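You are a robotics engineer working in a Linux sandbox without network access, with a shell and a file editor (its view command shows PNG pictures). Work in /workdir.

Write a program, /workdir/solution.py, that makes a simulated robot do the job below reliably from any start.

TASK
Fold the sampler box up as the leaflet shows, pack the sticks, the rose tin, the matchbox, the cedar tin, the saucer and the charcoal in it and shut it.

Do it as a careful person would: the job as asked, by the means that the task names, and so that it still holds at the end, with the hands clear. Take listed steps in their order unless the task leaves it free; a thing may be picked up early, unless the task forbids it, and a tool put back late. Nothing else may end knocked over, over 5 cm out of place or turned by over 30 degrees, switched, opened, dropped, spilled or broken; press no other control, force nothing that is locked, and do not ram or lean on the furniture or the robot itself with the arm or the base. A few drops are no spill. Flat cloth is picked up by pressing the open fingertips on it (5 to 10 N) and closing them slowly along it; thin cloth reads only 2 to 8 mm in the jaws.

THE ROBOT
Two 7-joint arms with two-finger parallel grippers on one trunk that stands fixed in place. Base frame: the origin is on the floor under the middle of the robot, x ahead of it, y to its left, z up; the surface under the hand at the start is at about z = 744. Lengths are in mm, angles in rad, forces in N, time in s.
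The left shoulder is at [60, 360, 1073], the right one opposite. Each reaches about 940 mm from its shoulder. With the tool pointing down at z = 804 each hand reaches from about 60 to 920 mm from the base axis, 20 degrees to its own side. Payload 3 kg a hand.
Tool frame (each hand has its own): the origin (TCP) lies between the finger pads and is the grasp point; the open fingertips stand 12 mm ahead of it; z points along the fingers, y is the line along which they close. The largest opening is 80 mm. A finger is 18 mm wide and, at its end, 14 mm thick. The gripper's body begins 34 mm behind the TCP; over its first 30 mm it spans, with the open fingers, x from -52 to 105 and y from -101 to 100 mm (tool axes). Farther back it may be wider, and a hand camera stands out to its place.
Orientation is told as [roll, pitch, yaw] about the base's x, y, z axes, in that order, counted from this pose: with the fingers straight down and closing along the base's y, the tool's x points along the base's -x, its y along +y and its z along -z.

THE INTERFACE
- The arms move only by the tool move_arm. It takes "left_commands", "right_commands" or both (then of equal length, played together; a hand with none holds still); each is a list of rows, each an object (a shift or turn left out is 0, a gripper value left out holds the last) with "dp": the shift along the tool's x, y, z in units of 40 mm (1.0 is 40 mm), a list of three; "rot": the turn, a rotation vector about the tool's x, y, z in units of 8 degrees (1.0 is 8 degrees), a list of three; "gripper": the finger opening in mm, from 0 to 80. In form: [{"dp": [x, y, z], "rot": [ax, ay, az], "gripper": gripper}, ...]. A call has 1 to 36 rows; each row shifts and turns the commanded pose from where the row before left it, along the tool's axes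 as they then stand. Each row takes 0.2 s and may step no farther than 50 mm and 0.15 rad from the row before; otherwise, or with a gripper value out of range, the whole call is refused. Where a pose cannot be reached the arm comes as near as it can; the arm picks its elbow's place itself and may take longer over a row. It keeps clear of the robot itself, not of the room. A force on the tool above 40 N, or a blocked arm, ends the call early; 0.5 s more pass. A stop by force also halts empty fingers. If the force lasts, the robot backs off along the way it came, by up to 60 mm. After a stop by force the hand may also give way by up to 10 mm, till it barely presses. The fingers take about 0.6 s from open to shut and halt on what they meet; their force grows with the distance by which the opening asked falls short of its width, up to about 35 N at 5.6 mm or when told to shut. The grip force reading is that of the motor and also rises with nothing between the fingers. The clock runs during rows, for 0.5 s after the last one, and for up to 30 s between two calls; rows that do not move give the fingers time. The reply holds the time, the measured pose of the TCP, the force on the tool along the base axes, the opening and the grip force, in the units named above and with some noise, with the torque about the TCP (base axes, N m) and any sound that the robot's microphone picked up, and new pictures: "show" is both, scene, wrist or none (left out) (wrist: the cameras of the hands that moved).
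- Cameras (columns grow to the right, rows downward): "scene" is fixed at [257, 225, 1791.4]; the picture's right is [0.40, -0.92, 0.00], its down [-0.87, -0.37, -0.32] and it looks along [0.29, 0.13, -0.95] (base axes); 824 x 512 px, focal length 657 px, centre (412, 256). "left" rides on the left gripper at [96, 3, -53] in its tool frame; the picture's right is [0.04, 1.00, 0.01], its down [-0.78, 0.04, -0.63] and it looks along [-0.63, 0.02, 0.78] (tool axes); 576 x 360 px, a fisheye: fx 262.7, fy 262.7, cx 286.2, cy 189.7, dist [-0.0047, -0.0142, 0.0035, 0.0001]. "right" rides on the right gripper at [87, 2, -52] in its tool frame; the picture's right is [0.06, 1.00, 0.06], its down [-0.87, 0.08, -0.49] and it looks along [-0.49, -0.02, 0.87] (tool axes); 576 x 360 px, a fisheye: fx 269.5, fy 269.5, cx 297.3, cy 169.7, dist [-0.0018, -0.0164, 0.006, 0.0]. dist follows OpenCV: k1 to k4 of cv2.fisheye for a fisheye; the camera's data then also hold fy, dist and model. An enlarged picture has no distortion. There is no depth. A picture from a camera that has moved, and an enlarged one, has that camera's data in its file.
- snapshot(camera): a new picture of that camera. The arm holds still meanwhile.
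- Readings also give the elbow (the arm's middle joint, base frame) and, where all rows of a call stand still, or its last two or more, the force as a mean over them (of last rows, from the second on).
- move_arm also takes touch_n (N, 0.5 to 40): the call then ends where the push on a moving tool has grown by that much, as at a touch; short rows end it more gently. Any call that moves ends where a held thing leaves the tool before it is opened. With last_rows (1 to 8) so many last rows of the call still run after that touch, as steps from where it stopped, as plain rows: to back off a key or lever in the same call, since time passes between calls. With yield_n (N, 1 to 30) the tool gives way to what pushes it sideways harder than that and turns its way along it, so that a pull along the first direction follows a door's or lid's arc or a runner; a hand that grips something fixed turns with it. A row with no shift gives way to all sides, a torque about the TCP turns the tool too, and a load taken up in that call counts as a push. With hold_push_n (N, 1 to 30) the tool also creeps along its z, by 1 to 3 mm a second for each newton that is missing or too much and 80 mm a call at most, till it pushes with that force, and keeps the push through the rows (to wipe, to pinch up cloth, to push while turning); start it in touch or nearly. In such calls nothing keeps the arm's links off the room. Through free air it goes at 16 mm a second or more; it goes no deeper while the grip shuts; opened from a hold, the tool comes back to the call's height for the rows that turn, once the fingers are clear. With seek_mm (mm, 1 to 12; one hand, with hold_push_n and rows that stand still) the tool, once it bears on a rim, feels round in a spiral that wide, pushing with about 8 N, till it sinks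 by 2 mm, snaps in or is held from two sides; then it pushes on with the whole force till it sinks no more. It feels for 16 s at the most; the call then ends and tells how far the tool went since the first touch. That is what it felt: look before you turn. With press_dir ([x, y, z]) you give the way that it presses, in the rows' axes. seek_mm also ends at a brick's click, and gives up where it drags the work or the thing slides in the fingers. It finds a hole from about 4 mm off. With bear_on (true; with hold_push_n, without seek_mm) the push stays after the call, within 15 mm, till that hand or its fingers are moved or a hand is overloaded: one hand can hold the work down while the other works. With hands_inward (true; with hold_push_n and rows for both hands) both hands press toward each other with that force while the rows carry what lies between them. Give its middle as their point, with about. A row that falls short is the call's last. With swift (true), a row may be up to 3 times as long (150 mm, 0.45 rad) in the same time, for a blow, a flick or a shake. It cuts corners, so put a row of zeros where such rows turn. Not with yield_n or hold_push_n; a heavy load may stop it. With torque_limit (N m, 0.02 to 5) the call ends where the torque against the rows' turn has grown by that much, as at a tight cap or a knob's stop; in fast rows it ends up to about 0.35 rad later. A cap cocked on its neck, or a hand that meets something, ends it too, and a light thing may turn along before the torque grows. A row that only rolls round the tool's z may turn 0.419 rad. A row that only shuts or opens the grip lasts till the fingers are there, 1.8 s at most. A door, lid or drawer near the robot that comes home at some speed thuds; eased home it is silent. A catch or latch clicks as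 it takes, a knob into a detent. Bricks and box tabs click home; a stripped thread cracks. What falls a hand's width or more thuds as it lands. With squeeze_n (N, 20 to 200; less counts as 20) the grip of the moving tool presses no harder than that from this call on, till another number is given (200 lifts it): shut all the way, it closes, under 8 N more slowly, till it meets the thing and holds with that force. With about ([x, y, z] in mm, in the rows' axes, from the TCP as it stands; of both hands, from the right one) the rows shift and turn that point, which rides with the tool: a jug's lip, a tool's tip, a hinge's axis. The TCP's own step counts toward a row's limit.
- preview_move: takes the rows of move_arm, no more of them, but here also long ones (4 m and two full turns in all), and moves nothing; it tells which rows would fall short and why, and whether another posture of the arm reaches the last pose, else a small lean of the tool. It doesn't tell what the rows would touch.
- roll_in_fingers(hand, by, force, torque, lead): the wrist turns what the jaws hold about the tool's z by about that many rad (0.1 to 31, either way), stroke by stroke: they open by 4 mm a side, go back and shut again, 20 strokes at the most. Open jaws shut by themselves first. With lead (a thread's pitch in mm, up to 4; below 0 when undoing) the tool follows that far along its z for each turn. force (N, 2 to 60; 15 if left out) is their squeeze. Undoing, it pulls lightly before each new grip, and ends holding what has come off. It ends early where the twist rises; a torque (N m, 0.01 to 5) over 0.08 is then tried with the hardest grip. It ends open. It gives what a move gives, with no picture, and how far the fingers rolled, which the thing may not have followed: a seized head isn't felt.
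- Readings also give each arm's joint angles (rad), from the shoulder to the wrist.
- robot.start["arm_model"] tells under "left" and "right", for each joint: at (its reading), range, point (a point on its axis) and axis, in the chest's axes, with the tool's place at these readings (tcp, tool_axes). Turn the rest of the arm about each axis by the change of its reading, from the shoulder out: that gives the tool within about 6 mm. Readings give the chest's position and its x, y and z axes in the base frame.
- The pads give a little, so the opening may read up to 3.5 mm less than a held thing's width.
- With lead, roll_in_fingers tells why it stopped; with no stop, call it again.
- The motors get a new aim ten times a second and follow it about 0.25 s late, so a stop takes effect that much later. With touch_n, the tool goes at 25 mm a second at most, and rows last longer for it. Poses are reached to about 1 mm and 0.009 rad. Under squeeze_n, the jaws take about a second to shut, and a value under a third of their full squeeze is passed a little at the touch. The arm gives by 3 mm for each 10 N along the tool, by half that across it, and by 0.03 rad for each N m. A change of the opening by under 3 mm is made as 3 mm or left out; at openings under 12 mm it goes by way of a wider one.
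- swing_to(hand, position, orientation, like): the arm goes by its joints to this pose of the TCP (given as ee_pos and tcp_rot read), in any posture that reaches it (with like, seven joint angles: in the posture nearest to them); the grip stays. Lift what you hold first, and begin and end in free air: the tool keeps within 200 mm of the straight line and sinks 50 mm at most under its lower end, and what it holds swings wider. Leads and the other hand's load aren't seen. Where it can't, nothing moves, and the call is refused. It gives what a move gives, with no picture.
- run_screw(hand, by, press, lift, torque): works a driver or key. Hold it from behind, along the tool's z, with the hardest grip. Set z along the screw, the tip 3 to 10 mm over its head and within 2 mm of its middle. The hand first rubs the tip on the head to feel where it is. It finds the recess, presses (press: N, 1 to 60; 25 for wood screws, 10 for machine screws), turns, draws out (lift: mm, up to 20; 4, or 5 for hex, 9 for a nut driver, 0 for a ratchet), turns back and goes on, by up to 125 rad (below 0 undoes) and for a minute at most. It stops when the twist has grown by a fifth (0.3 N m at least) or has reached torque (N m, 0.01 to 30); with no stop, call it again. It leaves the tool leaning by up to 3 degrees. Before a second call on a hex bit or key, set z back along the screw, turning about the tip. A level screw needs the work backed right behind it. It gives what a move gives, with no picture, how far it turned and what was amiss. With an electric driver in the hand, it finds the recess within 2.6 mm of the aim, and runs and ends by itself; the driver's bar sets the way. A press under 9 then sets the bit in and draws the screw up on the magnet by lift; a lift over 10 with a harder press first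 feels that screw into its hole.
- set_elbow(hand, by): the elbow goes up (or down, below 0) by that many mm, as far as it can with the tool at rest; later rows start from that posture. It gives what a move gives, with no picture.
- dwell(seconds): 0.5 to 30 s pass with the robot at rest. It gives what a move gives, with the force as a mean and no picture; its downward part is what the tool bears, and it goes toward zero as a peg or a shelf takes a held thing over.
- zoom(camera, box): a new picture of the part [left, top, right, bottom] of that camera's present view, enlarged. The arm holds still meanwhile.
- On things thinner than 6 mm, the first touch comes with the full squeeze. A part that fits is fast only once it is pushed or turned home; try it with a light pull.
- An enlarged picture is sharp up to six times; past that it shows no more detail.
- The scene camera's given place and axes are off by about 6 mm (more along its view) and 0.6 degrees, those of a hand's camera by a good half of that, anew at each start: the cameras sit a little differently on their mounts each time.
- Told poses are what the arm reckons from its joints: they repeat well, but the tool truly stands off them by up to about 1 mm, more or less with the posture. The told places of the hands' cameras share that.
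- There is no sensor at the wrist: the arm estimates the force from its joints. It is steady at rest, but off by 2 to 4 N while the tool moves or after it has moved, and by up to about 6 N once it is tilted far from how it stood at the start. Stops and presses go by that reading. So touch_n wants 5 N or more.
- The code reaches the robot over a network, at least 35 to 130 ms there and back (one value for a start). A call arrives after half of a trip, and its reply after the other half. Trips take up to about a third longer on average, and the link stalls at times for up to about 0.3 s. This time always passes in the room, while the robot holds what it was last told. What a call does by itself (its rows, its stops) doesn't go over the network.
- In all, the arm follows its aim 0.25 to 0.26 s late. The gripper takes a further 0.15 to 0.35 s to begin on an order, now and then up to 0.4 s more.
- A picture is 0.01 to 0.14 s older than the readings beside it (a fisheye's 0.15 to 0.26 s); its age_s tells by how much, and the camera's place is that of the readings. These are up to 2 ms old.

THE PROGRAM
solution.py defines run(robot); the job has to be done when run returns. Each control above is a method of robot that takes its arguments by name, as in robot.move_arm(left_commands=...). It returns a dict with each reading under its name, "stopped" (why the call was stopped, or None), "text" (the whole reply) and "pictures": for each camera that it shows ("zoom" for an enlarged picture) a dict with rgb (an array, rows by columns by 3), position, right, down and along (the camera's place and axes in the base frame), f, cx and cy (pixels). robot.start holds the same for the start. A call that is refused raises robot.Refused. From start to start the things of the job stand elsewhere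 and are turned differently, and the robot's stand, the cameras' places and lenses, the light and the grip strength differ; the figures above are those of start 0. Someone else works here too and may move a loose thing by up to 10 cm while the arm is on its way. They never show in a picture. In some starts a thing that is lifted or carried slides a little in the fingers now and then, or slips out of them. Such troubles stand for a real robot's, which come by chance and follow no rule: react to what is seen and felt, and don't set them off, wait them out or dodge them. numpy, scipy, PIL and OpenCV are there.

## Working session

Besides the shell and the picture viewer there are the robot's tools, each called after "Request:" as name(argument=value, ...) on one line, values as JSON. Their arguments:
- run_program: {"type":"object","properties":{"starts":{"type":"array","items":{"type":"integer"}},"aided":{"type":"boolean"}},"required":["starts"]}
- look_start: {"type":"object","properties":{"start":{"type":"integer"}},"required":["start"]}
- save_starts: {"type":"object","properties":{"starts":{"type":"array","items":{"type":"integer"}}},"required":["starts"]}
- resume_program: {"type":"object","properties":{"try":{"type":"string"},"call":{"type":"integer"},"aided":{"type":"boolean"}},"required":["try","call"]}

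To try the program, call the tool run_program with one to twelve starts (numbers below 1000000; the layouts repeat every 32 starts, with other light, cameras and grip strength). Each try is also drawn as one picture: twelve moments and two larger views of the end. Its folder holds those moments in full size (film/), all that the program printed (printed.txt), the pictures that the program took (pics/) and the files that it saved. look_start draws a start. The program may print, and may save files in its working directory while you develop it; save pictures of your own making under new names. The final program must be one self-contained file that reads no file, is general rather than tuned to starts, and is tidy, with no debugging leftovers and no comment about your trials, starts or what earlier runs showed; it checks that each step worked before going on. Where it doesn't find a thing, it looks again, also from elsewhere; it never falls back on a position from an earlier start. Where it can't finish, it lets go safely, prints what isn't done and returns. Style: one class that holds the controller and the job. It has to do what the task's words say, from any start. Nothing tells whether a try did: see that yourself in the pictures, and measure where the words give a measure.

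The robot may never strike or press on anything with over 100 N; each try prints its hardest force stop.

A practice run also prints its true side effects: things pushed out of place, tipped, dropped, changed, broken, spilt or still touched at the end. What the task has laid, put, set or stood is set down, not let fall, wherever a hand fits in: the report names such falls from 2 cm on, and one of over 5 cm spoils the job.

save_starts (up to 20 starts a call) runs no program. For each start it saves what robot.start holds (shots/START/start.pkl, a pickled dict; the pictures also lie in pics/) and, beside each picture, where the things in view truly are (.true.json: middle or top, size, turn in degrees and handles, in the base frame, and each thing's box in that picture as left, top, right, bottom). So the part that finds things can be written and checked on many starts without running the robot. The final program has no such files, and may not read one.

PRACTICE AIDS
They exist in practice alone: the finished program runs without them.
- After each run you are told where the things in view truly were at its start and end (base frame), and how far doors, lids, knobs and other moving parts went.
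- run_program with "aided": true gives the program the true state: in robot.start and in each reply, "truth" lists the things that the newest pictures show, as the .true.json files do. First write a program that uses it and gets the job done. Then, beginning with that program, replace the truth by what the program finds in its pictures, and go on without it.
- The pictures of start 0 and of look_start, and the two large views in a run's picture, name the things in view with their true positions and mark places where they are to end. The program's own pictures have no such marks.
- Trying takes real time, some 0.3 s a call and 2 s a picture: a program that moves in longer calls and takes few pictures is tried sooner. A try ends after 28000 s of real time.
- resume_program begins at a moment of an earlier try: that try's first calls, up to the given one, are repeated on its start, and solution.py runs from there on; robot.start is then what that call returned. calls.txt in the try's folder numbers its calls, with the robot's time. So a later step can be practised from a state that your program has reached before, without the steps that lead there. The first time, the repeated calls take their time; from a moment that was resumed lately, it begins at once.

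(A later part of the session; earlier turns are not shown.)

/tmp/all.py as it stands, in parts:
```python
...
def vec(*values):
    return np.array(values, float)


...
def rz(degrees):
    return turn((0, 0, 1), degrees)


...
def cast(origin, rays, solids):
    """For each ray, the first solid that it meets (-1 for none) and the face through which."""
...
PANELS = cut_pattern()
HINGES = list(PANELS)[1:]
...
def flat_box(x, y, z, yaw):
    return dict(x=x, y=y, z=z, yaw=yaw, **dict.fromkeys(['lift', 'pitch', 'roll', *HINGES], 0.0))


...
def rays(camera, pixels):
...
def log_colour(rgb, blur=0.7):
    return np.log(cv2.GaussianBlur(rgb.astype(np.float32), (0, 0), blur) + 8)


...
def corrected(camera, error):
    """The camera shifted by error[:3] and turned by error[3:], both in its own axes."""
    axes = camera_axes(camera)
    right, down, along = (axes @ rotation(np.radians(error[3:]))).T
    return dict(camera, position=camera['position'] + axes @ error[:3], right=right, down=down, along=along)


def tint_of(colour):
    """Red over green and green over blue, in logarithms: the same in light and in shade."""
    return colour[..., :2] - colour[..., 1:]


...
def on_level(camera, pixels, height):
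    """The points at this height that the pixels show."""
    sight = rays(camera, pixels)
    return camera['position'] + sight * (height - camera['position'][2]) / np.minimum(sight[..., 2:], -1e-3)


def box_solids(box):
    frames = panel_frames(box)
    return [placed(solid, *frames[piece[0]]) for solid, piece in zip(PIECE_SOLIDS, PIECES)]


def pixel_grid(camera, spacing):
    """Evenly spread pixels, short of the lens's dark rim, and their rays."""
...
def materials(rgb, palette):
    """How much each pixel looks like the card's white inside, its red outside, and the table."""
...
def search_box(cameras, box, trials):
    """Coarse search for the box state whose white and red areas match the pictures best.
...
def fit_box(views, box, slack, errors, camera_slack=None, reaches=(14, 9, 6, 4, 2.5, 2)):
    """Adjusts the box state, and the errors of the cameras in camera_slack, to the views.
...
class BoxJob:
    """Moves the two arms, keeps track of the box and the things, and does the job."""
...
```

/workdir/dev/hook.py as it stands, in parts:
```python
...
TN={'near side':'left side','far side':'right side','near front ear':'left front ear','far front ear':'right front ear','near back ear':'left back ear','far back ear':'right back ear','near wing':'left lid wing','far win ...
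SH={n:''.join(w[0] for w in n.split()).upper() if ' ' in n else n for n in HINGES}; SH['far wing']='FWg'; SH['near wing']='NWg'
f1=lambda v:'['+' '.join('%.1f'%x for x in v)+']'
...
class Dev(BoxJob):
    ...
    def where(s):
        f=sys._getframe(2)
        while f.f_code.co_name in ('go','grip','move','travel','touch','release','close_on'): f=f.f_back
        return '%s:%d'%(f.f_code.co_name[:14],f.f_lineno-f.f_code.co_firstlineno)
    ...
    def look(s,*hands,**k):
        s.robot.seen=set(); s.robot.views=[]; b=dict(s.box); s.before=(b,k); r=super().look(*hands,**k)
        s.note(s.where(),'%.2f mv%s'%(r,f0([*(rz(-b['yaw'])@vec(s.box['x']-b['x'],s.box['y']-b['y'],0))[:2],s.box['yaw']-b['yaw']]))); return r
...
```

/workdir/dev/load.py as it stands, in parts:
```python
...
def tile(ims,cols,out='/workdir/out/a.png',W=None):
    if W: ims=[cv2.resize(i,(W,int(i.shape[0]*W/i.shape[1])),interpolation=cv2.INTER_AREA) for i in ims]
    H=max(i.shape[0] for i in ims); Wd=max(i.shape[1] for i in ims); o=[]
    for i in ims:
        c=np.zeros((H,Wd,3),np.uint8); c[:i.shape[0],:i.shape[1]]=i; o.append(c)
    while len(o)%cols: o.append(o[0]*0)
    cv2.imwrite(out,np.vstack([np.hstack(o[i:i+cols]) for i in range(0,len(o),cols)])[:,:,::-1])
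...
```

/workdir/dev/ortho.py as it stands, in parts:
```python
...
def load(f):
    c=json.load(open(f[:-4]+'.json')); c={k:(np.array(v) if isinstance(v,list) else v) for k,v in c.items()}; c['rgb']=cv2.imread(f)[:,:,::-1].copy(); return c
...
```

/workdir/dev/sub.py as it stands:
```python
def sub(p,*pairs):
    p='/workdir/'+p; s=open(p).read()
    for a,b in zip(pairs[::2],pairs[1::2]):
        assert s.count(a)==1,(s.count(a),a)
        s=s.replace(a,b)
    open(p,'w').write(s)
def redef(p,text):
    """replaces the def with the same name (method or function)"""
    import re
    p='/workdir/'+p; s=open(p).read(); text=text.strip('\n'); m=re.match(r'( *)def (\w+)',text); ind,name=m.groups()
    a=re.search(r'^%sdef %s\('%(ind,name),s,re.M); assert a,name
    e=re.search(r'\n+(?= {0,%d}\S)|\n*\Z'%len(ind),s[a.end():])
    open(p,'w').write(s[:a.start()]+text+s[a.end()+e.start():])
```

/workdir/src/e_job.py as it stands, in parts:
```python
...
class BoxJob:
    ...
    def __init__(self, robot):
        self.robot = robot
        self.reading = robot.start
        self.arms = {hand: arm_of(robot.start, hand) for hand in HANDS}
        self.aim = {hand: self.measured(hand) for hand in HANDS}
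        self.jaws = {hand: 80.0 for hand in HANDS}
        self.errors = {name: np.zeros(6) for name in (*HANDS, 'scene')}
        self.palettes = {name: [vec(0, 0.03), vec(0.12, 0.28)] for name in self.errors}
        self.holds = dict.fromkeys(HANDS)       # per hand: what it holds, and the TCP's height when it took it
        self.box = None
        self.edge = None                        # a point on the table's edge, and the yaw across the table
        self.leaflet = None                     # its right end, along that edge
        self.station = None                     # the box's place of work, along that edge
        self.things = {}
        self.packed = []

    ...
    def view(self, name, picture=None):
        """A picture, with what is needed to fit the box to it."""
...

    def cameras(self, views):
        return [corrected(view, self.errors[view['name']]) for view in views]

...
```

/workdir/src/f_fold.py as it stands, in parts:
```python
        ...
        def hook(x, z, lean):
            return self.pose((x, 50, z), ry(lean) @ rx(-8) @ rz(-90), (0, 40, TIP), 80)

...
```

```bash
cd /workdir && cat src/b_vision.py; cat dev/t_look.py dev/load.py dev/sub.py dev/fits; du -sh runs; df -h /workdir | tail -1
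```

```text
# ---------------------------------------------------------------------------------------------
# Cameras
# ---------------------------------------------------------------------------------------------

def camera_axes(camera):
    return np.array([camera['right'], camera['down'], camera['along']], float).T


def fisheye(camera, angle):
    k = camera['dist']
    return angle * (1 + k[0] * angle ** 2 + k[1] * angle ** 4 + k[2] * angle ** 6 + k[3] * angle ** 8)


def project(camera, points):
    local = (points - camera['position']) @ camera_axes(camera)
    if camera.get('model') == 'fisheye':
        radius = np.maximum(np.linalg.norm(local[..., :2], axis=-1), 1e-9)
        scale = fisheye(camera, np.minimum(np.arctan2(radius, local[..., 2]), 1.5)) / radius
    else:
        scale = 1 / np.maximum(local[..., 2], 1.0)
    focal = vec(camera['f'], camera.get('fy', camera['f']))
    return vec(camera['cx'], camera['cy']) - 0.5 + focal * local[..., :2] * scale[..., None]


def rays(camera, pixels):
    flat = (pixels + 0.5 - vec(camera['cx'], camera['cy'])) / vec(camera['f'], camera.get('fy', camera['f']))
    radius = np.maximum(np.linalg.norm(flat, axis=-1, keepdims=True), 1e-9)
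    angle = np.arctan(radius)
    if camera.get('model') == 'fisheye':
        angle = radius.copy()
        for _ in range(4):
            angle -= fisheye(camera, angle) - radius
    return np.concatenate([flat / radius * np.sin(angle), np.cos(angle)], -1) @ camera_axes(camera).T


def sample(image, pixels):
    """Bilinear lookup at a two-dimensional array of pixels; NaN outside the picture."""
    pixels = np.clip(pixels, -9, 9999).astype(np.float32)
    return cv2.remap(image, pixels[..., 0], pixels[..., 1], cv2.INTER_LINEAR, borderValue=(np.nan,) * 3)


def log_colour(rgb, blur=0.7):
    return np.log(cv2.GaussianBlur(rgb.astype(np.float32), (0, 0), blur) + 8)


def find_blank(camera, height):
    """Best match (score, box state) for the flat blank's outline anywhere in front of the robot."""
    cell = 3.0
    xs, ys = np.arange(100, 1100, cell), np.arange(-650, 1000, cell)
    grid = np.stack([*np.meshgrid(xs, ys), np.full((len(ys), len(xs)), height)], -1)
    colour = log_colour(camera['rgb'])
    pale = cv2.GaussianBlur(sample(2 * colour[..., 2] - colour[..., 0], project(camera, grid)), (0, 0), 1.0)
    slope = np.nan_to_num(np.stack([cv2.Sobel(pale, -1, 1, 0), cv2.Sobel(pale, -1, 0, 1)], -1) / 8)
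    slope = cv2.GaussianBlur(slope / (np.linalg.norm(slope, axis=-1, keepdims=True) + 0.1), (0, 0), 1.0)
    best = (0.0, None)
    middle, half = vec(0, 75), 100
    for yaw in np.arange(-60, 76, 1.5):
        axes = rz(yaw)[:2, :2]
        shape = np.zeros((2 * half + 1, 2 * half + 1), np.float32)
        for panel in PANELS.values():
            cv2.fillPoly(shape, [np.int32(16 * ((panel[3] - middle) @ axes.T / cell + half))], 1.0, shift=4)
        shape = cv2.morphologyEx(shape, cv2.MORPH_CLOSE, np.ones((3, 3)))
        outline = np.stack([cv2.Sobel(shape, -1, 1, 0), cv2.Sobel(shape, -1, 0, 1)], -1)
        scores = cv2.matchTemplate(slope, outline / np.linalg.norm(outline, axis=-1).sum(), cv2.TM_CCORR)
        _, score, _, (column, row) = cv2.minMaxLoc(scores)
        if score > best[0]:
            best = score, flat_box(*(vec(xs[column + half], ys[row + half]) - axes @ middle), height, yaw)
    return best


def corrected(camera, error):
    """The camera shifted by error[:3] and turned by error[3:], both in its own axes."""
    axes = camera_axes(camera)
    right, down, along = (axes @ rotation(np.radians(error[3:]))).T
    return dict(camera, position=camera['position'] + axes @ error[:3], right=right, down=down, along=along)


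def tint_of(colour):
    """Red over green and green over blue, in logarithms: the same in light and in shade."""
    return colour[..., :2] - colour[..., 1:]


def ramp(value, low, high):
    return np.clip((value - low) / (high - low), 0, 1)


def on_level(camera, pixels, height):
    """The points at this height that the pixels show."""
    sight = rays(camera, pixels)
    return camera['position'] + sight * (height - camera['position'][2]) / np.minimum(sight[..., 2:], -1e-3)


def box_solids(box):
    frames = panel_frames(box)
    return [placed(solid, *frames[piece[0]]) for solid, piece in zip(PIECE_SOLIDS, PIECES)]


def pixel_grid(camera, spacing):
    """Evenly spread pixels, short of the lens's dark rim, and their rays."""
    height, width = camera['rgb'].shape[:2]
    pixels = np.stack(np.meshgrid(np.arange(4, width, spacing), np.arange(4, height, spacing)), -1).reshape(-1, 2)
    sight = rays(camera, pixels)
    inside = sight @ camera['along'] > cos(56)
    return pixels[inside], sight[inside]


def palette_of(camera, box, blockers, palette):
    """The tints of the card's white and of the table in this picture, where it shows enough of them."""
    pixels, sight = pixel_grid(camera, 10)
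    first, face = cast(camera['position'], sight, box_solids(box) + blockers)
    origin, axes = panel_frames(box)['floor']
    x, y, _ = ((on_level(camera, pixels, box['z']) - origin) @ axes).T
    white = (first >= 0) & (first < len(PANELS)) & (face == 0)
    wood = (first < 0) & (x > -55) & (x < 150) & (y > -330) & (y < 420)
    tint = tint_of(log_colour(camera['rgb'], 1.5))[pixels[:, 1], pixels[:, 0]]
    return [np.median(tint[mask], 0) if mask.sum() >= 25 else old for mask, old in zip((white, wood), palette)]


def materials(rgb, palette):
    """How much each pixel looks like the card's white inside, its red outside, and the table."""
    white, wood = palette
    colour = log_colour(rgb)
    tint = tint_of(colour) - white
    warmth = tint @ (wood - white) / max((wood - white) @ (wood - white), 0.015)
    lit = ramp(colour[..., 1], math.log(45), math.log(70))
    red = ramp(tint[..., 0] - tint[..., 1], 0.3, 0.55) * ramp(tint[..., 0], 0.15, 0.3)
    return np.stack([lit * (1 - red) * np.clip(1 - warmth, 0, 1.1), red,
                     lit * (1 - red) * ramp(warmth, 0.3, 0.7)], -1).astype(np.float32)


def search_box(cameras, box, trials):
    """Coarse search for the box state whose white and red areas match the pictures best.

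    trials lists, one after the other, a part of the state and the changes to try for it.
    """
    samples = []
    for camera in cameras:
        pixels, sight = pixel_grid(camera, 8)
        free = cast(camera['position'], sight, camera['blockers'])[0] < 0
        white, red, _ = cv2.blur(camera['materials'], (5, 5))[pixels[free, 1], pixels[free, 0]].T
        samples.append((camera['position'], sight[free], 2 * white + red - 1, 2 * red + white - 1))

    def agreement(state):
        solids, total = box_solids(state)[:len(PANELS)], 0
        for origin, sight, as_white, as_red in samples:
            first, face = cast(origin, sight, solids)
            total += np.where(face == 0, as_white, as_red)[first >= 0].sum()
        return total

    for name, changes in trials:
        states = [dict(box, **{name: box[name] + change}) for change in changes
                  if name not in HINGES or -12 < box[name] + change < 180 or not change]
        box = max(states, key=lambda state: agreement(state) - 0.5 * min(abs(state[name] - box[name]), 70))
    return box


def expected_edges(camera, box, blockers):
    """Edge samples at which white or red should end in this picture.

    Gives their numbers, pixels, normals (out of that colour) and materials (0 white, 1 red).
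    """
    points, directions = edges_at(box)
    pixels = project(camera, points)
    tangents = project(camera, points + directions) - pixels
    lengths = np.linalg.norm(tangents, axis=1)
    height, width = camera['rgb'].shape[:2]
    sight = points - camera['position']
    distance = np.linalg.norm(sight, axis=1)
    ids = np.flatnonzero((pixels > 6).all(1) & (pixels < (width - 6, height - 6)).all(1)
                         & (sight @ camera['along'] > cos(60) * distance) & (lengths * distance > 0.3 * camera['f']))
    pixels, normals = pixels[ids], tangents[ids, ::-1] * (1, -1) / lengths[ids, None]
    probes = pixels[:, None] + vec(-3, -0.3, 0.3, 3)[:, None] * normals[:, None]
    first, face = (a.reshape(-1, 4) for a in cast(camera['position'], rays(camera, probes).reshape(-1, 3),
                                                  box_solids(box) + blockers))
    card = np.isin(first, [k for k, piece in enumerate(PIECES) if piece[4]])
    visible = (first[:, 1:3] == EDGE_PIECES[ids, None]).any(1) & (first < len(PIECES)).all(1)
    found = []
    for material, shown in enumerate((card & (face == 0), card & (face > 0))):
        for sign, pattern in ((1, (1, 1, 0, 0)), (-1, (0, 0, 1, 1))):
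            keep = visible & (shown == pattern).all(1)
            found.append((ids[keep], pixels[keep], sign * normals[keep], np.full(keep.sum(), material)))
    return [np.concatenate(column) for column in zip(*found)]


def seek_edges(view, pixels, normals, kinds, reach):
    """How far along its normal each expected edge really is, in pixels; NaN where it isn't found."""
    if not len(pixels):
        return np.zeros(0)
    steps = np.arange(-math.ceil(reach.max()) - 4, math.ceil(reach.max()) + 5)
    line = pixels[:, None] + steps[:, None] * normals[:, None]
    rows = np.arange(len(pixels))
    shown = sample(view['materials'], line)[rows, :, kinds]
    inside = (shown[:, 1:-7] + shown[:, 2:-6] + shown[:, 3:-5]) / 3
    outside = (shown[:, 5:-3] + shown[:, 6:-2] + shown[:, 7:-1]) / 3
    offsets = steps[4:-4] / reach[:, None]
    contrast = np.nan_to_num(inside - outside) * (abs(offsets) <= 1)
    coarse = (contrast * (1 - 0.3 * offsets ** 2)).argmax(1)
    brightness = np.nan_to_num(sample(view['brightness'], line)) * np.where(kinds, -1, 1)[:, None]
    near = coarse[:, None] + np.arange(2, 6)
    fall = np.maximum(brightness[rows[:, None], near] - brightness[rows[:, None], near + 1], 0.5) ** 2
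    fine = (fall * (steps[near] + 0.5)).sum(1) / fall.sum(1)
    return np.where(contrast[rows, coarse] > 0.45, fine, np.nan)


def fit_box(views, box, slack, errors, camera_slack=None, reaches=(14, 9, 6, 4, 2.5, 2)):
    """Adjusts the box state, and the errors of the cameras in camera_slack, to the views.

    slack tells how far each named part of the state may be off. Returns the state, the errors
    and the share of the expected edges that were found.
    """
    camera_slack = camera_slack or {}
    names = list(slack)
    spread = np.concatenate([[slack[name] for name in names], *camera_slack.values()])

    def unpack(change):
        state = dict(box, **{name: box[name] + step for name, step in zip(names, change)})
        steps = dict(zip(camera_slack, change[len(names):].reshape(-1, 6)))
        return state, {name: error + steps.get(name, 0) for name, error in errors.items()}

    def misses(change, matches):
        state, mounts = unpack(change)
        return np.concatenate([((project(corrected(view, mounts[view['name']]), edges_at(state, ids)[0]) - goals)
                                * normals).sum(1) / unit for view, ids, goals, normals, unit in matches])

    change = np.zeros(len(spread))
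    prior = np.diag(spread ** -2.0)
    for reach in reaches:
        state, mounts = unpack(change)
        matches, expected = [], 0
        for view in views:
            camera = corrected(view, mounts[view['name']])
            ids, pixels, normals, kinds = expected_edges(camera, state, view['blockers'])
            unit = np.maximum(camera['f'] / np.linalg.norm(edges_at(state, ids)[0] - camera['position'], axis=1), 1.0)
            offsets = seek_edges(view, pixels, normals, kinds, reach * unit)
            keep = np.isfinite(offsets)
            matches.append((view, ids[keep], (pixels + offsets[:, None] * normals)[keep], normals[keep], unit[keep]))
            expected += len(ids)
        miss = misses(change, matches)
        slopes = np.stack([(misses(change + 0.01 * step, matches) - miss) / 0.01 for step in np.eye(len(change))], 1)
        for _ in range(6):
            weights = 0.5 / (1 + (miss / (0.3 * reach)) ** 2)
            stiffness = slopes.T @ (weights[:, None] * slopes) + prior
            step = -np.linalg.solve(stiffness, slopes.T @ (weights * miss) + prior @ change)
            change, miss = change + step, miss + slopes @ step
    return *unpack(change), (abs(miss) < 1.2).sum() / max(expected, 30)


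def find_table_edge(cameras, box):
    """The table's near edge: a point on it, and the yaw of the way from it across the table."""
    origin, axes = panel_frames(box)['floor']
    across, along = np.meshgrid(np.arange(-300, -40, 2.0), np.arange(-450, 520, 8.0))
    best = (0.0, None, None)
    for skew in np.arange(-45, 45.1, 0.5):
        points = np.stack([across, along, 0 * across], -1) @ rz(skew).T
        covered = (abs(points[..., 0]) < 143) & (points[..., 1] > -200) & (points[..., 1] < 347)
        score = 0
        for camera in cameras:
            wood = sample(camera['materials'], project(camera, origin + points @ axes.T))[..., 2]
            wood[covered] = np.nan
            score = score + np.nansum(wood[:, 24:] * wood[:, 14:-10] * (1 - wood[:, 10:-14]) * (1 - wood[:, :-24]), 0)
        if score.max() > best[0]:
            best = score.max(), origin + axes @ rz(skew) @ vec(across[0, score.argmax() + 12], 0, 0), box['yaw'] + skew
    return best


# replays saved looks: args = run globs ; env P=1 perturbs the pose
from load import *
exec(open('/workdir/dev/hook.py').read().split('class Counted')[0])
def one(f):
    L=pickle.load(open(f,'rb'))
    if not L['before'] or len(L['views'])>2: return None
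    b,k=L['before']; b=dict(flat_box(0,0,0,0),**b); ex=k.get('expect') or {}; b.update(ex)
    V=[dict(v,materials=materials(v['rgb'],v['palette']),brightness=v['rgb'][...,1:].mean(2,dtype=np.float32)) for v in L['views']]
    C=[corrected(v,L['errors'][v['name']]) for v in V]; t0=time.time()
    tr=[(n,range(-180,180,12)) for n in HINGES if n in ex]
    if os.environ.get('P'):
        r=np.random.default_rng(len(f)+int(f[-7:-4])); b['x']+=r.uniform(-70,70); b['y']+=r.uniform(-70,70); b['yaw']+=r.uniform(-15,15)
        tr=[(n,s*u*np.arange(-3,4)) for s in (30,15,8,8,4) for n,u in (('x',1),('y',1),('yaw',.3))]+tr
    b=search_box(C,b,tr); t1=time.time()
    b,_,share=fit_box(V,b,dict(x=8,y=8,yaw=4,**{n:15 if n in ex else 2 for n in HINGES}),L['errors'])
    T=L['truth']; o=[]
    if 'sampler box' in T: t=T['sampler box']; o.append('err%s y%.0f'%(f0(vec(*t['centre'])[:2]-(b['x'],b['y'])),t['yaw']-b['yaw']))
    for n in ex:
        t=T.get('sampler box '+TN.get(n,n),{}).get('now'); o.append('%s=%.0f'%(SH[n],b[n])+('?' if t is None else '' if abs(t-b[n])<3 else '(%.0f)'%t))
    return '%s %s %.1f+%.1fs %.2f '%(f.split('/')[-2],f[-7:-4],t1-t0,time.time()-t1,share)+' '.join(o)
if __name__=='__main__':
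    from multiprocessing import Pool
    for l in Pool(2).imap(one,[f for a in sys.argv[1:] for f in sorted(glob.glob('/workdir/runs/'+a+('' if 'look' in a else '/look*')+'.pkl'))]):
        if l: print(l,flush=True)
import glob, pickle, json, time, sys, os
_s=''.join(open(_f).read() for _f in sorted(glob.glob('/workdir/src/*.py'))); open('/tmp/all.py','w').write(_s); exec(compile(_s,'/tmp/all.py','exec'))
np.set_printoptions(suppress=True, precision=1, linewidth=200)
def shot(n):
    st=pickle.load(open(f'/workdir/shots/{n}/start.pkl','rb')); T={}
    for c in ('scene','left','right'):
        for t in json.load(open(f'/workdir/shots/{n}/pics/000_{c}.true.json'))['things']: T[t['name']]=t
    return st,T
def loadpic(f):
    c=json.load(open(f[:-4]+'.json')); c={k:(np.array(v) if isinstance(v,list) else v) for k,v in c.items()}; c['rgb']=cv2.imread(f)[:,:,::-1].copy(); return c
def truebox(T):
    b=T['sampler box']; return flat_box(b['centre'][0],b['centre'][1],(b['centre'][2]-1.5+b['foot_top_z'][0]+b['foot_top_z'][1]-3)/3,b['yaw'])
def tile(ims,cols,out='/workdir/out/a.png',W=None):
    if W: ims=[cv2.resize(i,(W,int(i.shape[0]*W/i.shape[1])),interpolation=cv2.INTER_AREA) for i in ims]
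    H=max(i.shape[0] for i in ims); Wd=max(i.shape[1] for i in ims); o=[]
    for i in ims:
        c=np.zeros((H,Wd,3),np.uint8); c[:i.shape[0],:i.shape[1]]=i; o.append(c)
    while len(o)%cols: o.append(o[0]*0)
    cv2.imwrite(out,np.vstack([np.hstack(o[i:i+cols]) for i in range(0,len(o),cols)])[:,:,::-1])
def mkview(c,name,box,blockers=()):
    white=palette_of(c,box,list(blockers),[vec(0,.03),vec(.12,.28)])
    return dict(c,name=name,materials=materials(c['rgb'],white),brightness=c['rgb'][...,1:].astype(np.float32).mean(2),blockers=list(blockers))
def draw(view,box,err,k=2):
    cam=corrected(view,err); im=cv2.resize(view['rgb'],None,fx=k,fy=k,interpolation=cv2.INTER_CUBIC)
    ids,px,nr,kind=expected_edges(cam,box,view['blockers']); off=seek_edges(view,px,nr,kind,np.full(len(px),3.))
    for p,o,q in zip(px,off,kind): cv2.circle(im,tuple(np.int32(((p+.5)*k-.5)*16).tolist()),24,((0,255,0) if not q else (0,255,255)) if abs(o)<2 else (0,0,255),-1,shift=4)
    return im
def sub(p,*pairs):
    p='/workdir/'+p; s=open(p).read()
    for a,b in zip(pairs[::2],pairs[1::2]):
        assert s.count(a)==1,(s.count(a),a)
        s=s.replace(a,b)
    open(p,'w').write(s)
def redef(p,text):
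    """replaces the def with the same name (method or function)"""
    import re
    p='/workdir/'+p; s=open(p).read(); text=text.strip('\n'); m=re.match(r'( *)def (\w+)',text); ind,name=m.groups()
    a=re.search(r'^%sdef %s\('%(ind,name),s,re.M); assert a,name
    e=re.search(r'\n+(?= {0,%d}\S)|\n*\Z'%len(ind),s[a.end():])
    open(p,'w').write(s[:a.start()]+text+s[a.end()+e.start():])
#!/bin/bash
# fits RUN(or -) cols width n1 n2 ... ; n may be 96l / 96r
cd /workdir; D=$1; [ "$D" = - ] && D=$(ls runs | tail -1); shift
python3 - $D "$@" <<'E'
import sys,cv2,numpy as np,glob
D,cols,W=sys.argv[1],int(sys.argv[2]),int(sys.argv[3]); ims=[]
for a in sys.argv[4:] or [f[-7:-4] for f in sorted(glob.glob(f'runs/{D}/fit*.jpg'))]:
    d=D
    if ':' in a: d,a=a.split(':')
    im=cv2.imread('runs/%s/fit%03d.jpg'%(d,int(a.rstrip('lrs')))); p=[im[:,k:k+576] for k in range(0,im.shape[1],576)]
    ims+=[p[min('lrs'.index(a[-1]),len(p)-1)]] if a[-1] in 'lrs' else p
ims=[cv2.resize(i,(W,W*360//576),interpolation=cv2.INTER_AREA) for i in ims]
while len(ims)%cols: ims.append(ims[0]*0)
cv2.imwrite('out/a.png',np.vstack([np.hstack(ims[i:i+cols]) for i in range(0,len(ims),cols)]))
E
1.8G	runs
/dev/vda        252G  3.4G   78G   5% /
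```

```bash
cd /workdir && dev/fits 081_start22 2 800 84l 84r && echo ok
```

```text
ok
```

View /workdir/out/a.png

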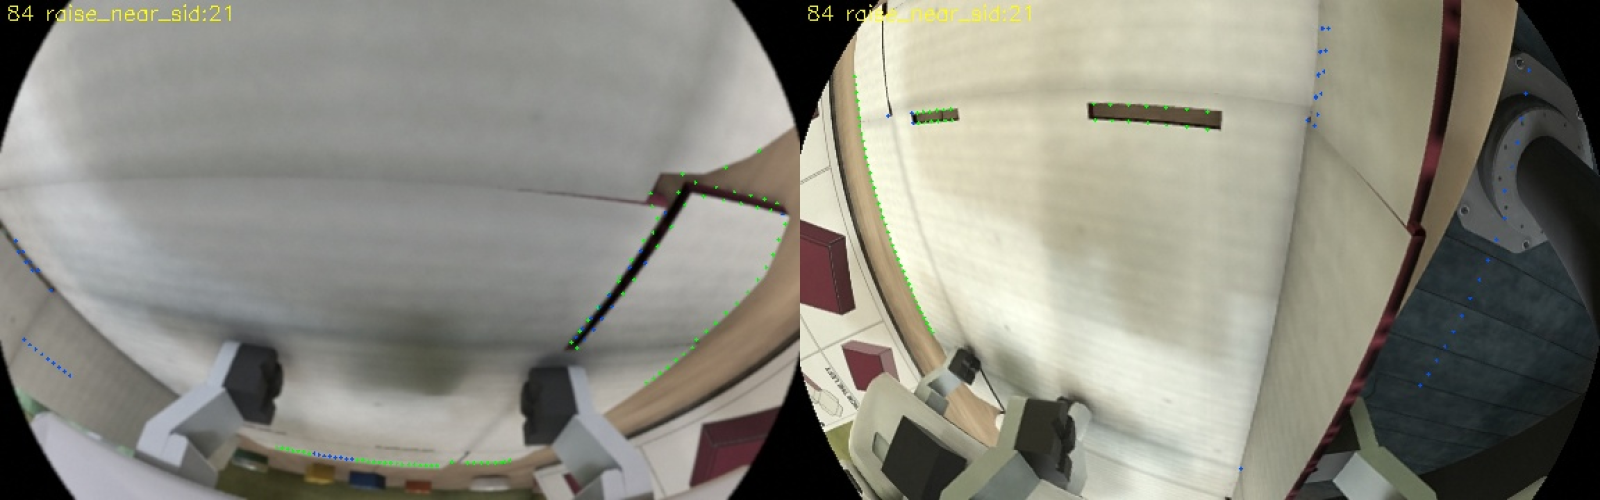

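```bash
cd /workdir && cat > dev/t_look.py <<'E'
# replays saved looks through BoxJob.look: args = run globs ; env W=1 gives wrong expectations, A=1 prints all
from load import *
exec(open('/workdir/dev/hook.py').read().split('class Counted')[0])
def job_of(L):
    b,k=L['before']; j=BoxJob.__new__(BoxJob); j.box=dict(flat_box(0,0,0,0),**b); j.errors=L['errors']; j.edge=L['edge']
    V={v['name']:dict(v,materials=materials(v['rgb'],v['palette']),brightness=v['rgb'][...,1:].mean(2,dtype=np.float32)) for v in L['views']}
    j.view=lambda n:V[n]
    return j,list(V),dict(k)
def one(f):
    L=pickle.load(open(f,'rb'))
    if not L['before'] or len(L['views'])>2: return None
    j,hands,k=job_of(L); t0=time.time(); ex=k.get('expect') or {}
    if os.environ.get('W'):
        if not ex: return None
        n=list(ex)[0]; r=np.random.default_rng(int(f[-7:-4])); k['expect']=ex=dict(ex,**{n:float(np.clip(ex[n]+r.choice([-50,-35,35,50]),0,175))})
    share=j.look(*hands,**k); b=j.box
    T=L['truth']; o=[]
    if 'sampler box' in T:
        t=T['sampler box']; e=vec(*t['centre'])[:2]-(b['x'],b['y'])
        if np.linalg.norm(e)>2.5 or abs(t['yaw']-b['yaw'])>1.2: o.append('err%s y%.1f'%(f1(e),t['yaw']-b['yaw']))
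    for n in HINGES if k.get('widely') else ex:
        t=T.get('sampler box '+TN.get(n,n),{}).get('now')
        if t is not None and abs(t-b[n])>6: o.append('%s=%.0f(%.0f)e%.0f'%(SH[n],b[n],t,ex.get(n,-1)))
    return time.time()-t0,('%s %s %.2f '%(f.split('/')[-2],f[-7:-4],share)+' '.join(o) if o or os.environ.get('A') else '')
if __name__=='__main__':
    from multiprocessing import Pool
    R=[r for r in Pool(2).imap(one,[f for a in sys.argv[1:] for f in sorted(glob.glob('/workdir/runs/'+a+('' if 'look' in a else '/look*')+'.pkl'))]) if r]
    for t,l in R:
        if l: print(l)
    print(len(R),'looks',sum(bool(l) for t,l in R),'bad; time mean %.1f max %.1f'%(np.mean([t for t,l in R]),max(t for t,l in R)))
E
cd dev; time OMP_NUM_THREADS=1 python3 t_look.py '081*'
```

```text
081_start1 144 0.73 err[2.1 -11.5] y0.0 FW=78(90)e90 IW=50(31)e33
081_start1 162 0.69 WT=79(70)e73 IW=97(108)e107
081_start13 073 0.77 NS=30(68)e65
081_start13 169 0.59 IW=17(7)e6
081_start13 176 0.69 err[1.1 -8.2] y0.4 FW=81(90)e90
081_start13 190 0.66 IW=101(108)e107
081_start13 256 0.91 err[0.3 -2.6] y0.4
081_start13 315 0.95 err[-2.6 -0.4] y0.0
081_start13 428 0.77 WT=107(87)e-1 IW=72(92)e-1
081_start13 478 0.50 err[-0.8 -3.0] y0.1
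081_start13 500 0.37 err[-0.8 -3.1] y0.0
081_start14 145 0.88 WT=90(97)e97 IW=39(30)e33
081_start14 162 0.71 WT=55(72)e73 IW=119(108)e107
081_start14 171 0.66 WT=101(90)e88
081_start14 262 0.76 err[4.0 -6.6] y1.6 NWg=43(50)e50
081_start22 084 0.68 NS=25(69)e65
081_start3 118 0.69 IW=15(7)e6
081_start3 125 0.66 IW=39(32)e33
081_start8 082 0.97 WT=-18(-0)e-1 IW=14(-0)e-1
081_start8 168 0.78 FW=105(90)e90 IW=23(32)e33
081_start8 183 0.67 WT=131(70)e73
081_start8 192 0.60 WT=110(90)e88
081_start8 482 0.59 flap=45(56)e56
258 looks 23 bad; time mean 0.2 max 1.9
real	0m30.161s
user	0m58.450s
sys	0m0.930s
```

```bash
cd /workdir && (cd dev; W=1 OMP_NUM_THREADS=1 python3 t_look.py '081*' | tail -1) && dev/py <<'E'
from sub import *
redef('src/e_job.py','''
    def look(self, *hands, expect=None, slack=8, widely=False):
        """Measures the box anew. `expect` holds guesses for the hinges that have just been moved."""
        self.box.update(expect or {})
        views = [self.view(hand) for hand in hands]
        moved = [name for name in self.loose if name in (expect or {})]
        box, share = self.measure(views, moved, slack)
        for hinges, shifts, lead in ((moved, (), 0.02), (self.loose, (30, 15, 8, 4), 0.02 if widely else 0.15)):
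            if (widely or share < 0.4) if shifts else hinges:
                other, other_share = self.measure(views, hinges, 8 if shifts else slack, shifts)
                if other_share > share + lead:
                    box, share = other, other_share
        self.box = box
        return share
''')
redef('src/e_job.py','''
    def measure(self, views, hinges, slack, shifts=None):
        """The box state that fits the views. With shifts, the steps of a search for its place, the hinges may stand anyhow."""
        turns = [(name, range(-180, 180, 12)) for name in hinges]
        trials = turns if shifts == () else []
        for shift in shifts or ():
            trials += [(name, shift * unit * np.arange(-3, 4)) for name, unit in (('x', 1), ('y', 1), ('yaw', 0.3))] * 2
            trials += turns if shift < 20 else []
        slack = dict(x=slack, y=slack, yaw=slack / 2, **{name: 15 if name in hinges else 2 for name in self.loose})
        box, _, share = fit_box(views, search_box(self.cameras(views), self.box, trials), slack, self.errors)
        return box, share
''')
sub('src/a_model.py',"        self.edge = None ","        self.loose = [name for name in HINGES if name != 'wall top']    # the hinges to be measured\n        self.edge = None ")
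sub('dev/t_look.py',"j.edge=L['edge']","j.edge=L['edge']; j.loose=[n for n in HINGES if n!='wall top' and not (b['wall top']+b['inner wall']>176 and 'inner wall' not in (k.get('expect') or {}) and ('front' in n or 'inner' in n or 'side' in n))]\n    if 'inner wall' in (k.get('expect') or {}) and 'front wall' in k['expect'] or (k.get('expect') or {}).get('back wall')==0: k=dict(k,slack=1)")
E
cd dev;  OMP_NUM_THREADS=1 python3 t_look.py '081*';  W=1 OMP_NUM_THREADS=1 python3 t_look.py '081*'
```

```text
162 looks 30 bad; time mean 0.2 max 2.0Traceback (most recent call last):
  File "<stdin>", line 29, in <module>
  File "/workdir/dev/sub.py", line 4, in sub
    assert s.count(a)==1,(s.count(a),a)
           ^^^^^^^^^^^^^
AssertionError: (0, '        self.edge = None ')
multiprocessing.pool.RemoteTraceback: 
"""
Traceback (most recent call last):
  File "/workdir/dev/t_look.py", line 16, in one
    share=j.look(*hands,**k); b=j.box
  File "/tmp/all.py", line 1049, in look
    moved = [name for name in self.loose if name in (expect or {})]
                              ^^^^^^^^^^
AttributeError: 'BoxJob' object has no attribute 'loose'. Did you mean: 'look'?
"""

The above exception was the direct cause of the following exception:

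Traceback (most recent call last):
  File "/workdir/dev/t_look.py", line 27, in <module>
    R=[r for r in Pool(2).imap(one,[f for a in sys.argv[1:] for f in sorted(glob.glob('/workdir/runs/'+a+('' if 'look' in a else '/look*')+'.pkl'))]) if r]
                  ~~~~~~~~~~~~^^^^^^^^^^^^^^^^^^^^^^^^^^^^^^^^^^^^^^^^^^^^^^^^^^^^^^^^^^^^^^^^^^^^^^^^^^^^^^^^^^^^^^^^^^^^^^^^^^^^^^^^^^^^^^^^^^^^^^^
AttributeError: 'BoxJob' object has no attribute 'loose'
multiprocessing.pool.RemoteTraceback: 
"""
Traceback (most recent call last):
  File "/workdir/dev/t_look.py", line 16, in one
    share=j.look(*hands,**k); b=j.box
  File "/tmp/all.py", line 1049, in look
    moved = [name for name in self.loose if name in (expect or {})]
                              ^^^^^^^^^^
AttributeError: 'BoxJob' object has no attribute 'loose'. Did you mean: 'look'?
"""

The above exception was the direct cause of the following exception:

Traceback (most recent call last):
  File "/workdir/dev/t_look.py", line 27, in <module>
    R=[r for r in Pool(2).imap(one,[f for a in sys.argv[1:] for f in sorted(glob.glob('/workdir/runs/'+a+('' if 'look' in a else '/look*')+'.pkl'))]) if r]
                  ~~~~~~~~~~~~^^^^^^^^^^^^^^^^^^^^^^^^^^^^^^^^^^^^^^^^^^^^^^^^^^^^^^^^^^^^^^^^^^^^^^^^^^^^^^^^^^^^^^^^^^^^^^^^^^^^^^^^^^^^^^^^^^^^^^^
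AttributeError: 'BoxJob' object has no attribute 'loose'
```

```bash
cd /workdir && dev/py <<'E'
from sub import *
redef('src/e_job.py','''
    def look(self, *hands, expect=None, slack=8, widely=False):
        """Measures the box anew. `expect` holds guesses for the hinges that have just been moved.

        Returns the share of the box's edges that are seen where they should be.
        """
        def fitted(hinges, trials, slack, doubt):
            free = dict(x=slack, y=slack, yaw=slack / 2, **{name: 15 if name in hinges else 2 for name in self.loose})
            box, _, share = fit_box(views, search_box(self.cameras(views), self.box, trials), free, self.errors)
            return share - doubt, share, box

        self.box.update(expect or {})
        views = [self.view(hand) for hand in hands]
        moved = [name for name in self.loose if name in (expect or {})]
        fits = [fitted(moved, [], slack, 0)]
        if moved:
            fits.append(fitted(moved, hinge_trials(moved), slack, 0.02))
        if widely or max(fit[0] for fit in fits) < 0.4:
            fits.append(fitted(self.loose, place_trials(self.loose), 8, 0 if widely else 0.15))
        _, share, self.box = max(fits, key=lambda fit: fit[0])
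        return share
''')
import re
s=open('/workdir/src/e_job.py').read()
a=s.index('    def measure(self'); b=s.index('    def cameras(self')
open('/workdir/src/e_job.py','w').write(s[:a]+s[b:])
sub('src/b_vision.py','def search_box(','''def hinge_trials(hinges):
    return [(name, range(-180, 180, 12)) for name in hinges]


def place_trials(hinges):
    trials = []
    for shift in (30, 15, 8, 4):
        trials += [(name, shift * unit * np.arange(-3, 4)) for name, unit in (('x', 1), ('y', 1), ('yaw', 0.3))] * 2
        trials += hinge_trials(hinges) if shift < 20 else []
    return trials


def search_box(''')
sub('src/e_job.py',"        self.edge = None ","        self.loose = [name for name in HINGES if name != 'wall top']        # the hinges that are measured\n        self.edge = None ")
sub('dev/t_look.py',"j.edge=L['edge']","j.edge=L['edge']; j.loose=[n for n in HINGES if n!='wall top' and not (b['wall top']+b['inner wall']>176 and 'inner wall' not in (k.get('expect') or {}) and ('front' in n or 'inner' in n or 'side' in n))]\n    if 'inner wall' in (k.get('expect') or {}) and 'front wall' in k['expect'] or (k.get('expect') or {}).get('back wall')==0: k=dict(k,slack=1)")
E
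cd dev;  OMP_NUM_THREADS=1 python3 t_look.py '081*' 2>&1 | tail -40;  W=1 OMP_NUM_THREADS=1 python3 t_look.py '081*' 2>&1 | tail -40
```

```text
081_start1 137 0.51 err[0.2 -2.9] y-0.4 WT=16(24)e16 IW=19(6)e6
081_start1 144 0.68 err[2.3 -9.9] y0.4 FW=80(90)e90 IW=43(31)e33
081_start13 169 0.54 err[0.7 -2.5] y0.2 WT=16(32)e16 IW=29(7)e6
081_start13 176 0.51 err[2.7 -4.9] y1.8 IW=37(30)e33
081_start13 256 0.86 err[0.5 -5.1] y0.4
081_start13 315 0.95 err[-2.6 -0.4] y0.0
081_start13 500 0.37 err[-1.5 -3.3] y0.1
081_start13 509 0.69 err[-0.7 -2.5] y0.1
081_start13 532 0.55 err[-1.3 2.8] y-0.5
081_start14 138 0.94 WT=16(29)e16 IW=23(7)e6
081_start3 118 0.72 err[0.4 -2.7] y-0.4 WT=16(32)e16 IW=27(7)e6
081_start3 125 0.65 err[1.2 -2.4] y0.3
081_start3 240 1.00 err[2.6 0.7] y0.5
081_start8 161 0.70 err[-0.2 -2.8] y-0.0 WT=16(27)e16 IW=22(7)e6
258 looks 14 bad; time mean 0.3 max 2.2
081_start1 137 0.52 err[0.2 -2.8] y-0.4 WT=16(24)e16 IW=19(6)e6
081_start1 144 0.68 err[2.2 -9.8] y0.3 FW=80(90)e55 IW=43(31)e33
081_start1 162 0.72 WT=108(70)e108 IW=69(108)e107
081_start1 171 0.67 WT=138(90)e138 IW=38(90)e92
081_start13 073 0.75 NS=27(68)e115
081_start13 169 0.55 err[0.7 -2.4] y0.3 WT=16(32)e16 IW=29(7)e6
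081_start13 176 0.52 err[2.6 -4.8] y1.7 IW=38(30)e33
081_start13 190 0.56 WT=38(70)e38 IW=135(108)e107
081_start13 199 0.70 WT=53(89)e53 IW=124(90)e92
081_start13 256 0.86 err[0.5 -5.1] y0.4
081_start13 269 0.92 lid=-7(0)e0
081_start13 315 0.73 err[-1.1 -14.1] y0.1 flap=129(112)e144
081_start13 532 0.55 err[-1.3 2.8] y-0.5
081_start14 138 0.94 WT=16(29)e16 IW=23(7)e6
081_start14 145 0.77 err[2.2 -2.0] y1.0 FW=112(90)e125 IW=42(30)e33
081_start14 162 0.65 WT=108(72)e108 IW=79(108)e107
081_start14 171 0.62 WT=138(90)e138 IW=31(89)e92
081_start14 213 0.76 BW=44(88)e38 lid=13(4)e14
081_start14 262 0.94 NWg=59(50)e85 lid=-15(0)e0
081_start14 268 0.71 err[-0.0 -5.9] y0.1
081_start22 084 0.67 NS=25(69)e100
081_start3 118 0.72 err[0.4 -2.8] y-0.4 WT=16(32)e16 IW=27(7)e6
081_start3 125 0.59 err[1.2 -2.3] y0.3
081_start3 140 0.63 WT=108(72)e108 IW=71(108)e107
081_start3 149 0.64 WT=53(89)e53 IW=111(90)e92
081_start3 240 0.91 err[2.8 0.8] y0.3 NWg=60(49)e100 lid=-16(0)e0
081_start3 248 0.73 NWg=99(91)e125
081_start3 261 0.83 flap=36(52)e15
081_start3 497 0.39 lid=36(69)e72
081_start8 161 0.70 err[-0.2 -2.7] y-0.0 WT=16(27)e16 IW=22(7)e6
081_start8 183 0.68 WT=123(70)e123 IW=62(108)e107
081_start8 192 0.72 WT=138(90)e138 IW=45(90)e92
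081_start8 291 0.80 NWg=46(92)e40
081_start8 304 0.41 flap=82(52)e100
162 looks 34 bad; time mean 0.2 max 1.5
```

```bash
cd /workdir && grep -h 'roll_front_wal' runs/081_start*/log.txt | grep ' L ' | cut -c1-170; dev/fits 081_start1 2 800 137 144 && echo ok
```

```text
  L #137 roll_front_wal:30 0.53 mv[-0 -1 0] err[0.2 -2.2 -0.2] y-0.6 FW=75(79) WT=28(24) IW=7 NFE=86(84) FFE=89
  L #144 roll_front_wal:38 0.73 mv[3 5 1] err[0.7 -11.7 -0.2] y0.0 FW=78(90) WT=92(97) IW=50(31) NS=90? NFE=86(90)
  L #169 roll_front_wal:30 0.59 mv[-1 -2 -1] err[0.7 -2.0 -0.5] y0.4 FW=72(74) WT=27(32) IW=17(7) NFE=86(82) FFE=89
  L #176 roll_front_wal:38 0.69 mv[3 3 2] err[0.3 -8.3 -0.5] y0.4 FW=81(90) WT=103(97) IW=36(30) NS=90 NFE=86(90)
  L #138 roll_front_wal:30 0.93 mv[1 -4 0] err[-0.5 -0.9 -0.4] y0.1 FW=75(77) WT=29 IW=10(7) NFE=86(84) FFE=89
  L #145 roll_front_wal:38 0.88 mv[3 -4 2] err[0.5 -1.0 -0.4] y0.2 FW=89 WT=90(97) IW=39(30) NS=89 NFE=86(90)
  L #118 roll_front_wal:30 0.69 mv[-0 -2 -0] err[0.7 -2.0 -0.3] y-0.1 FW=72(74) WT=27(32) IW=15(7) NFE=86(82) FFE=89
  L #125 roll_front_wal:38 0.66 mv[2 -5 2] err[0.9 -0.7 -0.3] y-0.1 FW=90 WT=92(97) IW=39(32) NS=89? NFE=86(90)
  L #161 roll_front_wal:30 0.79 mv[-0 -5 -0] err[-0.2 -0.9 -0.6] y0.1 FW=76(78) WT=28 IW=8 NS=68(61) NFE=86(84) FFE=89
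  L #168 roll_front_wal:38 0.78 mv[3 -3 2] err[0.5 -1.5 -0.6] y0.1 FW=105(90) WT=102(98) IW=23(32) NS=88(90) NFE=86(90)
ok
```

View /workdir/out/a.png

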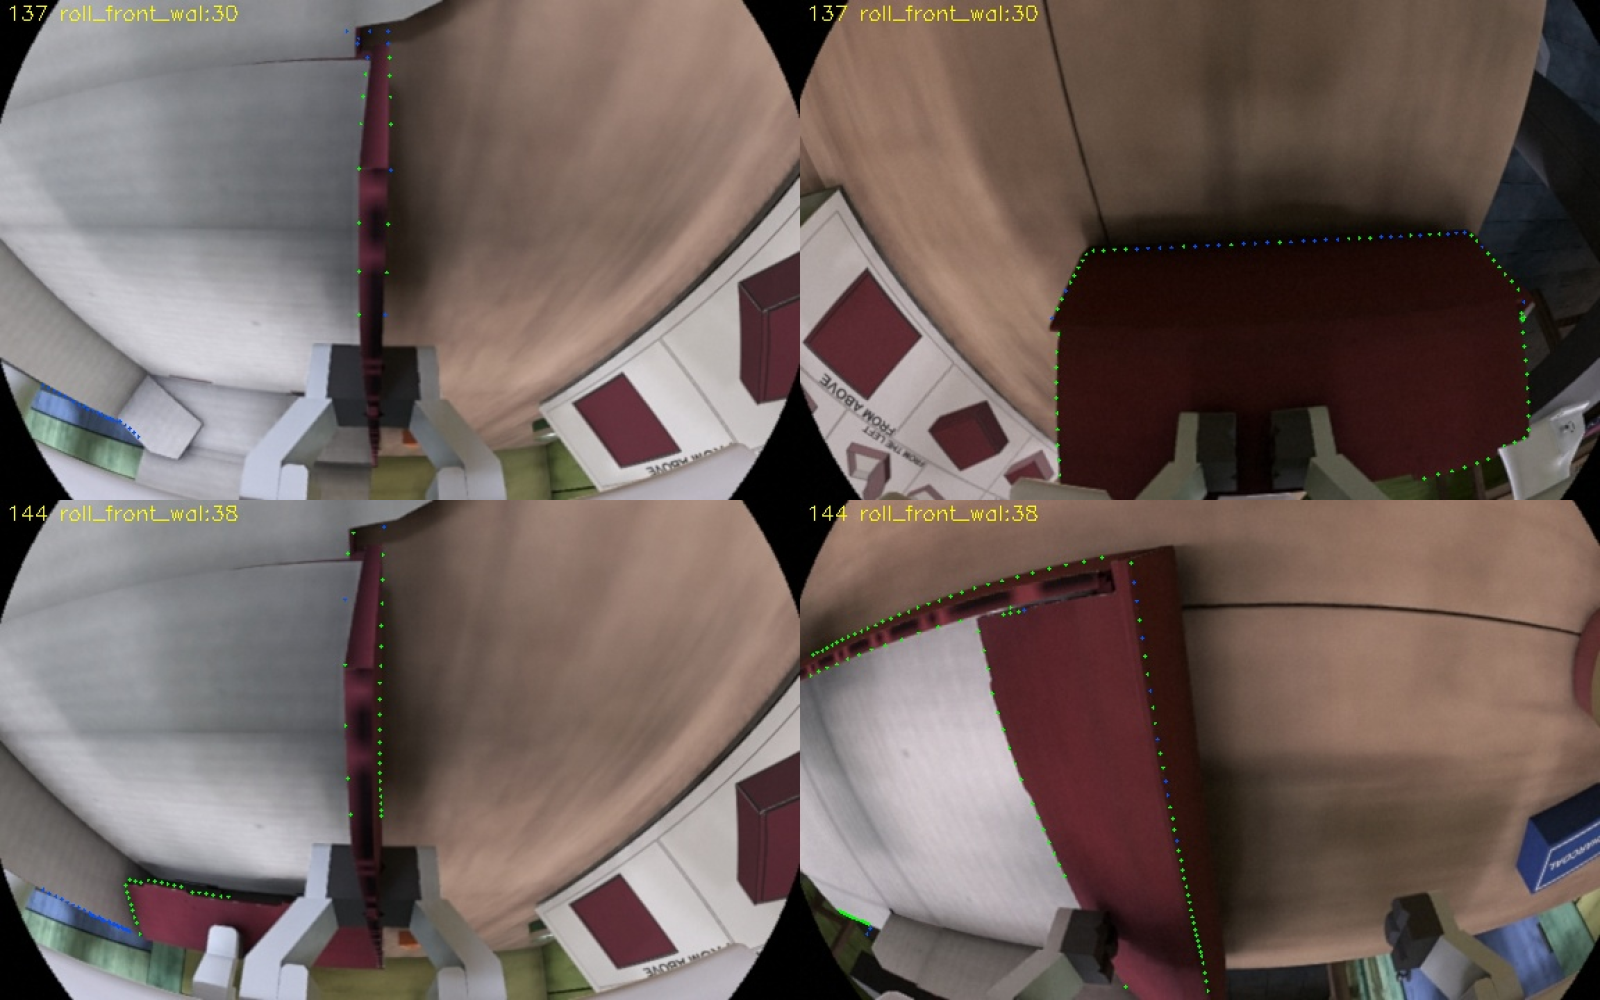

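```bash
cd /workdir && dev/py <<'E'
from load import *
exec(open('/workdir/dev/hook.py').read().split('class Counted')[0])
S={0:[],1:[],2:[]}
for f in sorted(glob.glob('/workdir/runs/081*/look*.pkl'))[::2]:
    L=pickle.load(open(f,'rb')); T=L['truth']
    if 'sampler box' not in T or len(L['views'])>2: continue
    b=dict(L['box']); t=T['sampler box']; b.update(x=t['centre'][0],y=t['centre'][1],yaw=t['yaw'])
    for n in HINGES:
        k='sampler box '+TN.get(n,n)
        if k in T: b[n]=T[k]['now']
    for v in L['views']:
        cam=corrected(v,L['errors'][v['name']]); px,sight=pixel_grid(cam,6)
        sol=box_solids(b)+v['blockers']; cls=None
        for d in ((0,0),(7,7),(-7,7),(7,-7),(-7,-7)):
            first,face=cast(cam['position'],rays(cam,px+d),sol)
            P=(on_level(cam,px+d,b['z'])-L['edge'][0])@rz(L['edge'][1]); Q=(on_level(cam,px+d,b['z'])-vec(b['x'],b['y'],0))@rz(b['yaw'])
            c=np.where((first>=0)&(first<len(PANELS)),np.where(face==0,0,1),np.where((first<0)&(P[:,0]>15)&(P[:,0]<290)&(Q[:,1]>-160)&(Q[:,1]<400),2,3))
            cls=c if cls is None else np.where(cls==c,c,3)
        col=log_colour(v['rgb']); tint=(tint_of(col)-v['palette'][0])[px[:,1],px[:,0]]; g=np.exp(col[px[:,1],px[:,0],1])
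        for k in S: S[k].append(np.c_[tint,g][cls==k])
im=np.full((2,700,700,3),255,np.uint8)
for k,c in ((0,(0,0,255)),(2,(0,160,0)),(1,(255,0,0))):
    a=np.concatenate(S[k]); print(k,len(a),np.percentile(a[:,2],[1,10,50,90,99])); S[k]=a
    for t0,t1,g in a[::max(1,len(a)//15000)]:
        cv2.circle(im[0],(int(100+400*t0),int(500-400*t1)),0,c); cv2.circle(im[1],(int(200+400*(t0-.5*t1)),int(690-2.6*g)),0,c)
for x in np.arange(0,1.4,.2): cv2.putText(im[0],'%.1f'%x,(int(100+400*x),690),0,.4,(0,0,0)); cv2.putText(im[0],'%.1f'%x,(0,int(500-400*x)),0,.4,(0,0,0)); cv2.putText(im[1],'%.1f'%x,(int(200+400*x),690),0,.4,(0,0,0))
pickle.dump(S,open('/tmp/cols.pkl','wb'))
tile(list(im),2)
E
```

```text
0 308666 [ 60.7 122.9 178.9 228.7 260.7]
2 128235 [ 49.   74.4 115.3 151.6 172.6]
1 60748 [ 16.   21.2  42.3  68.7 168.4]
```

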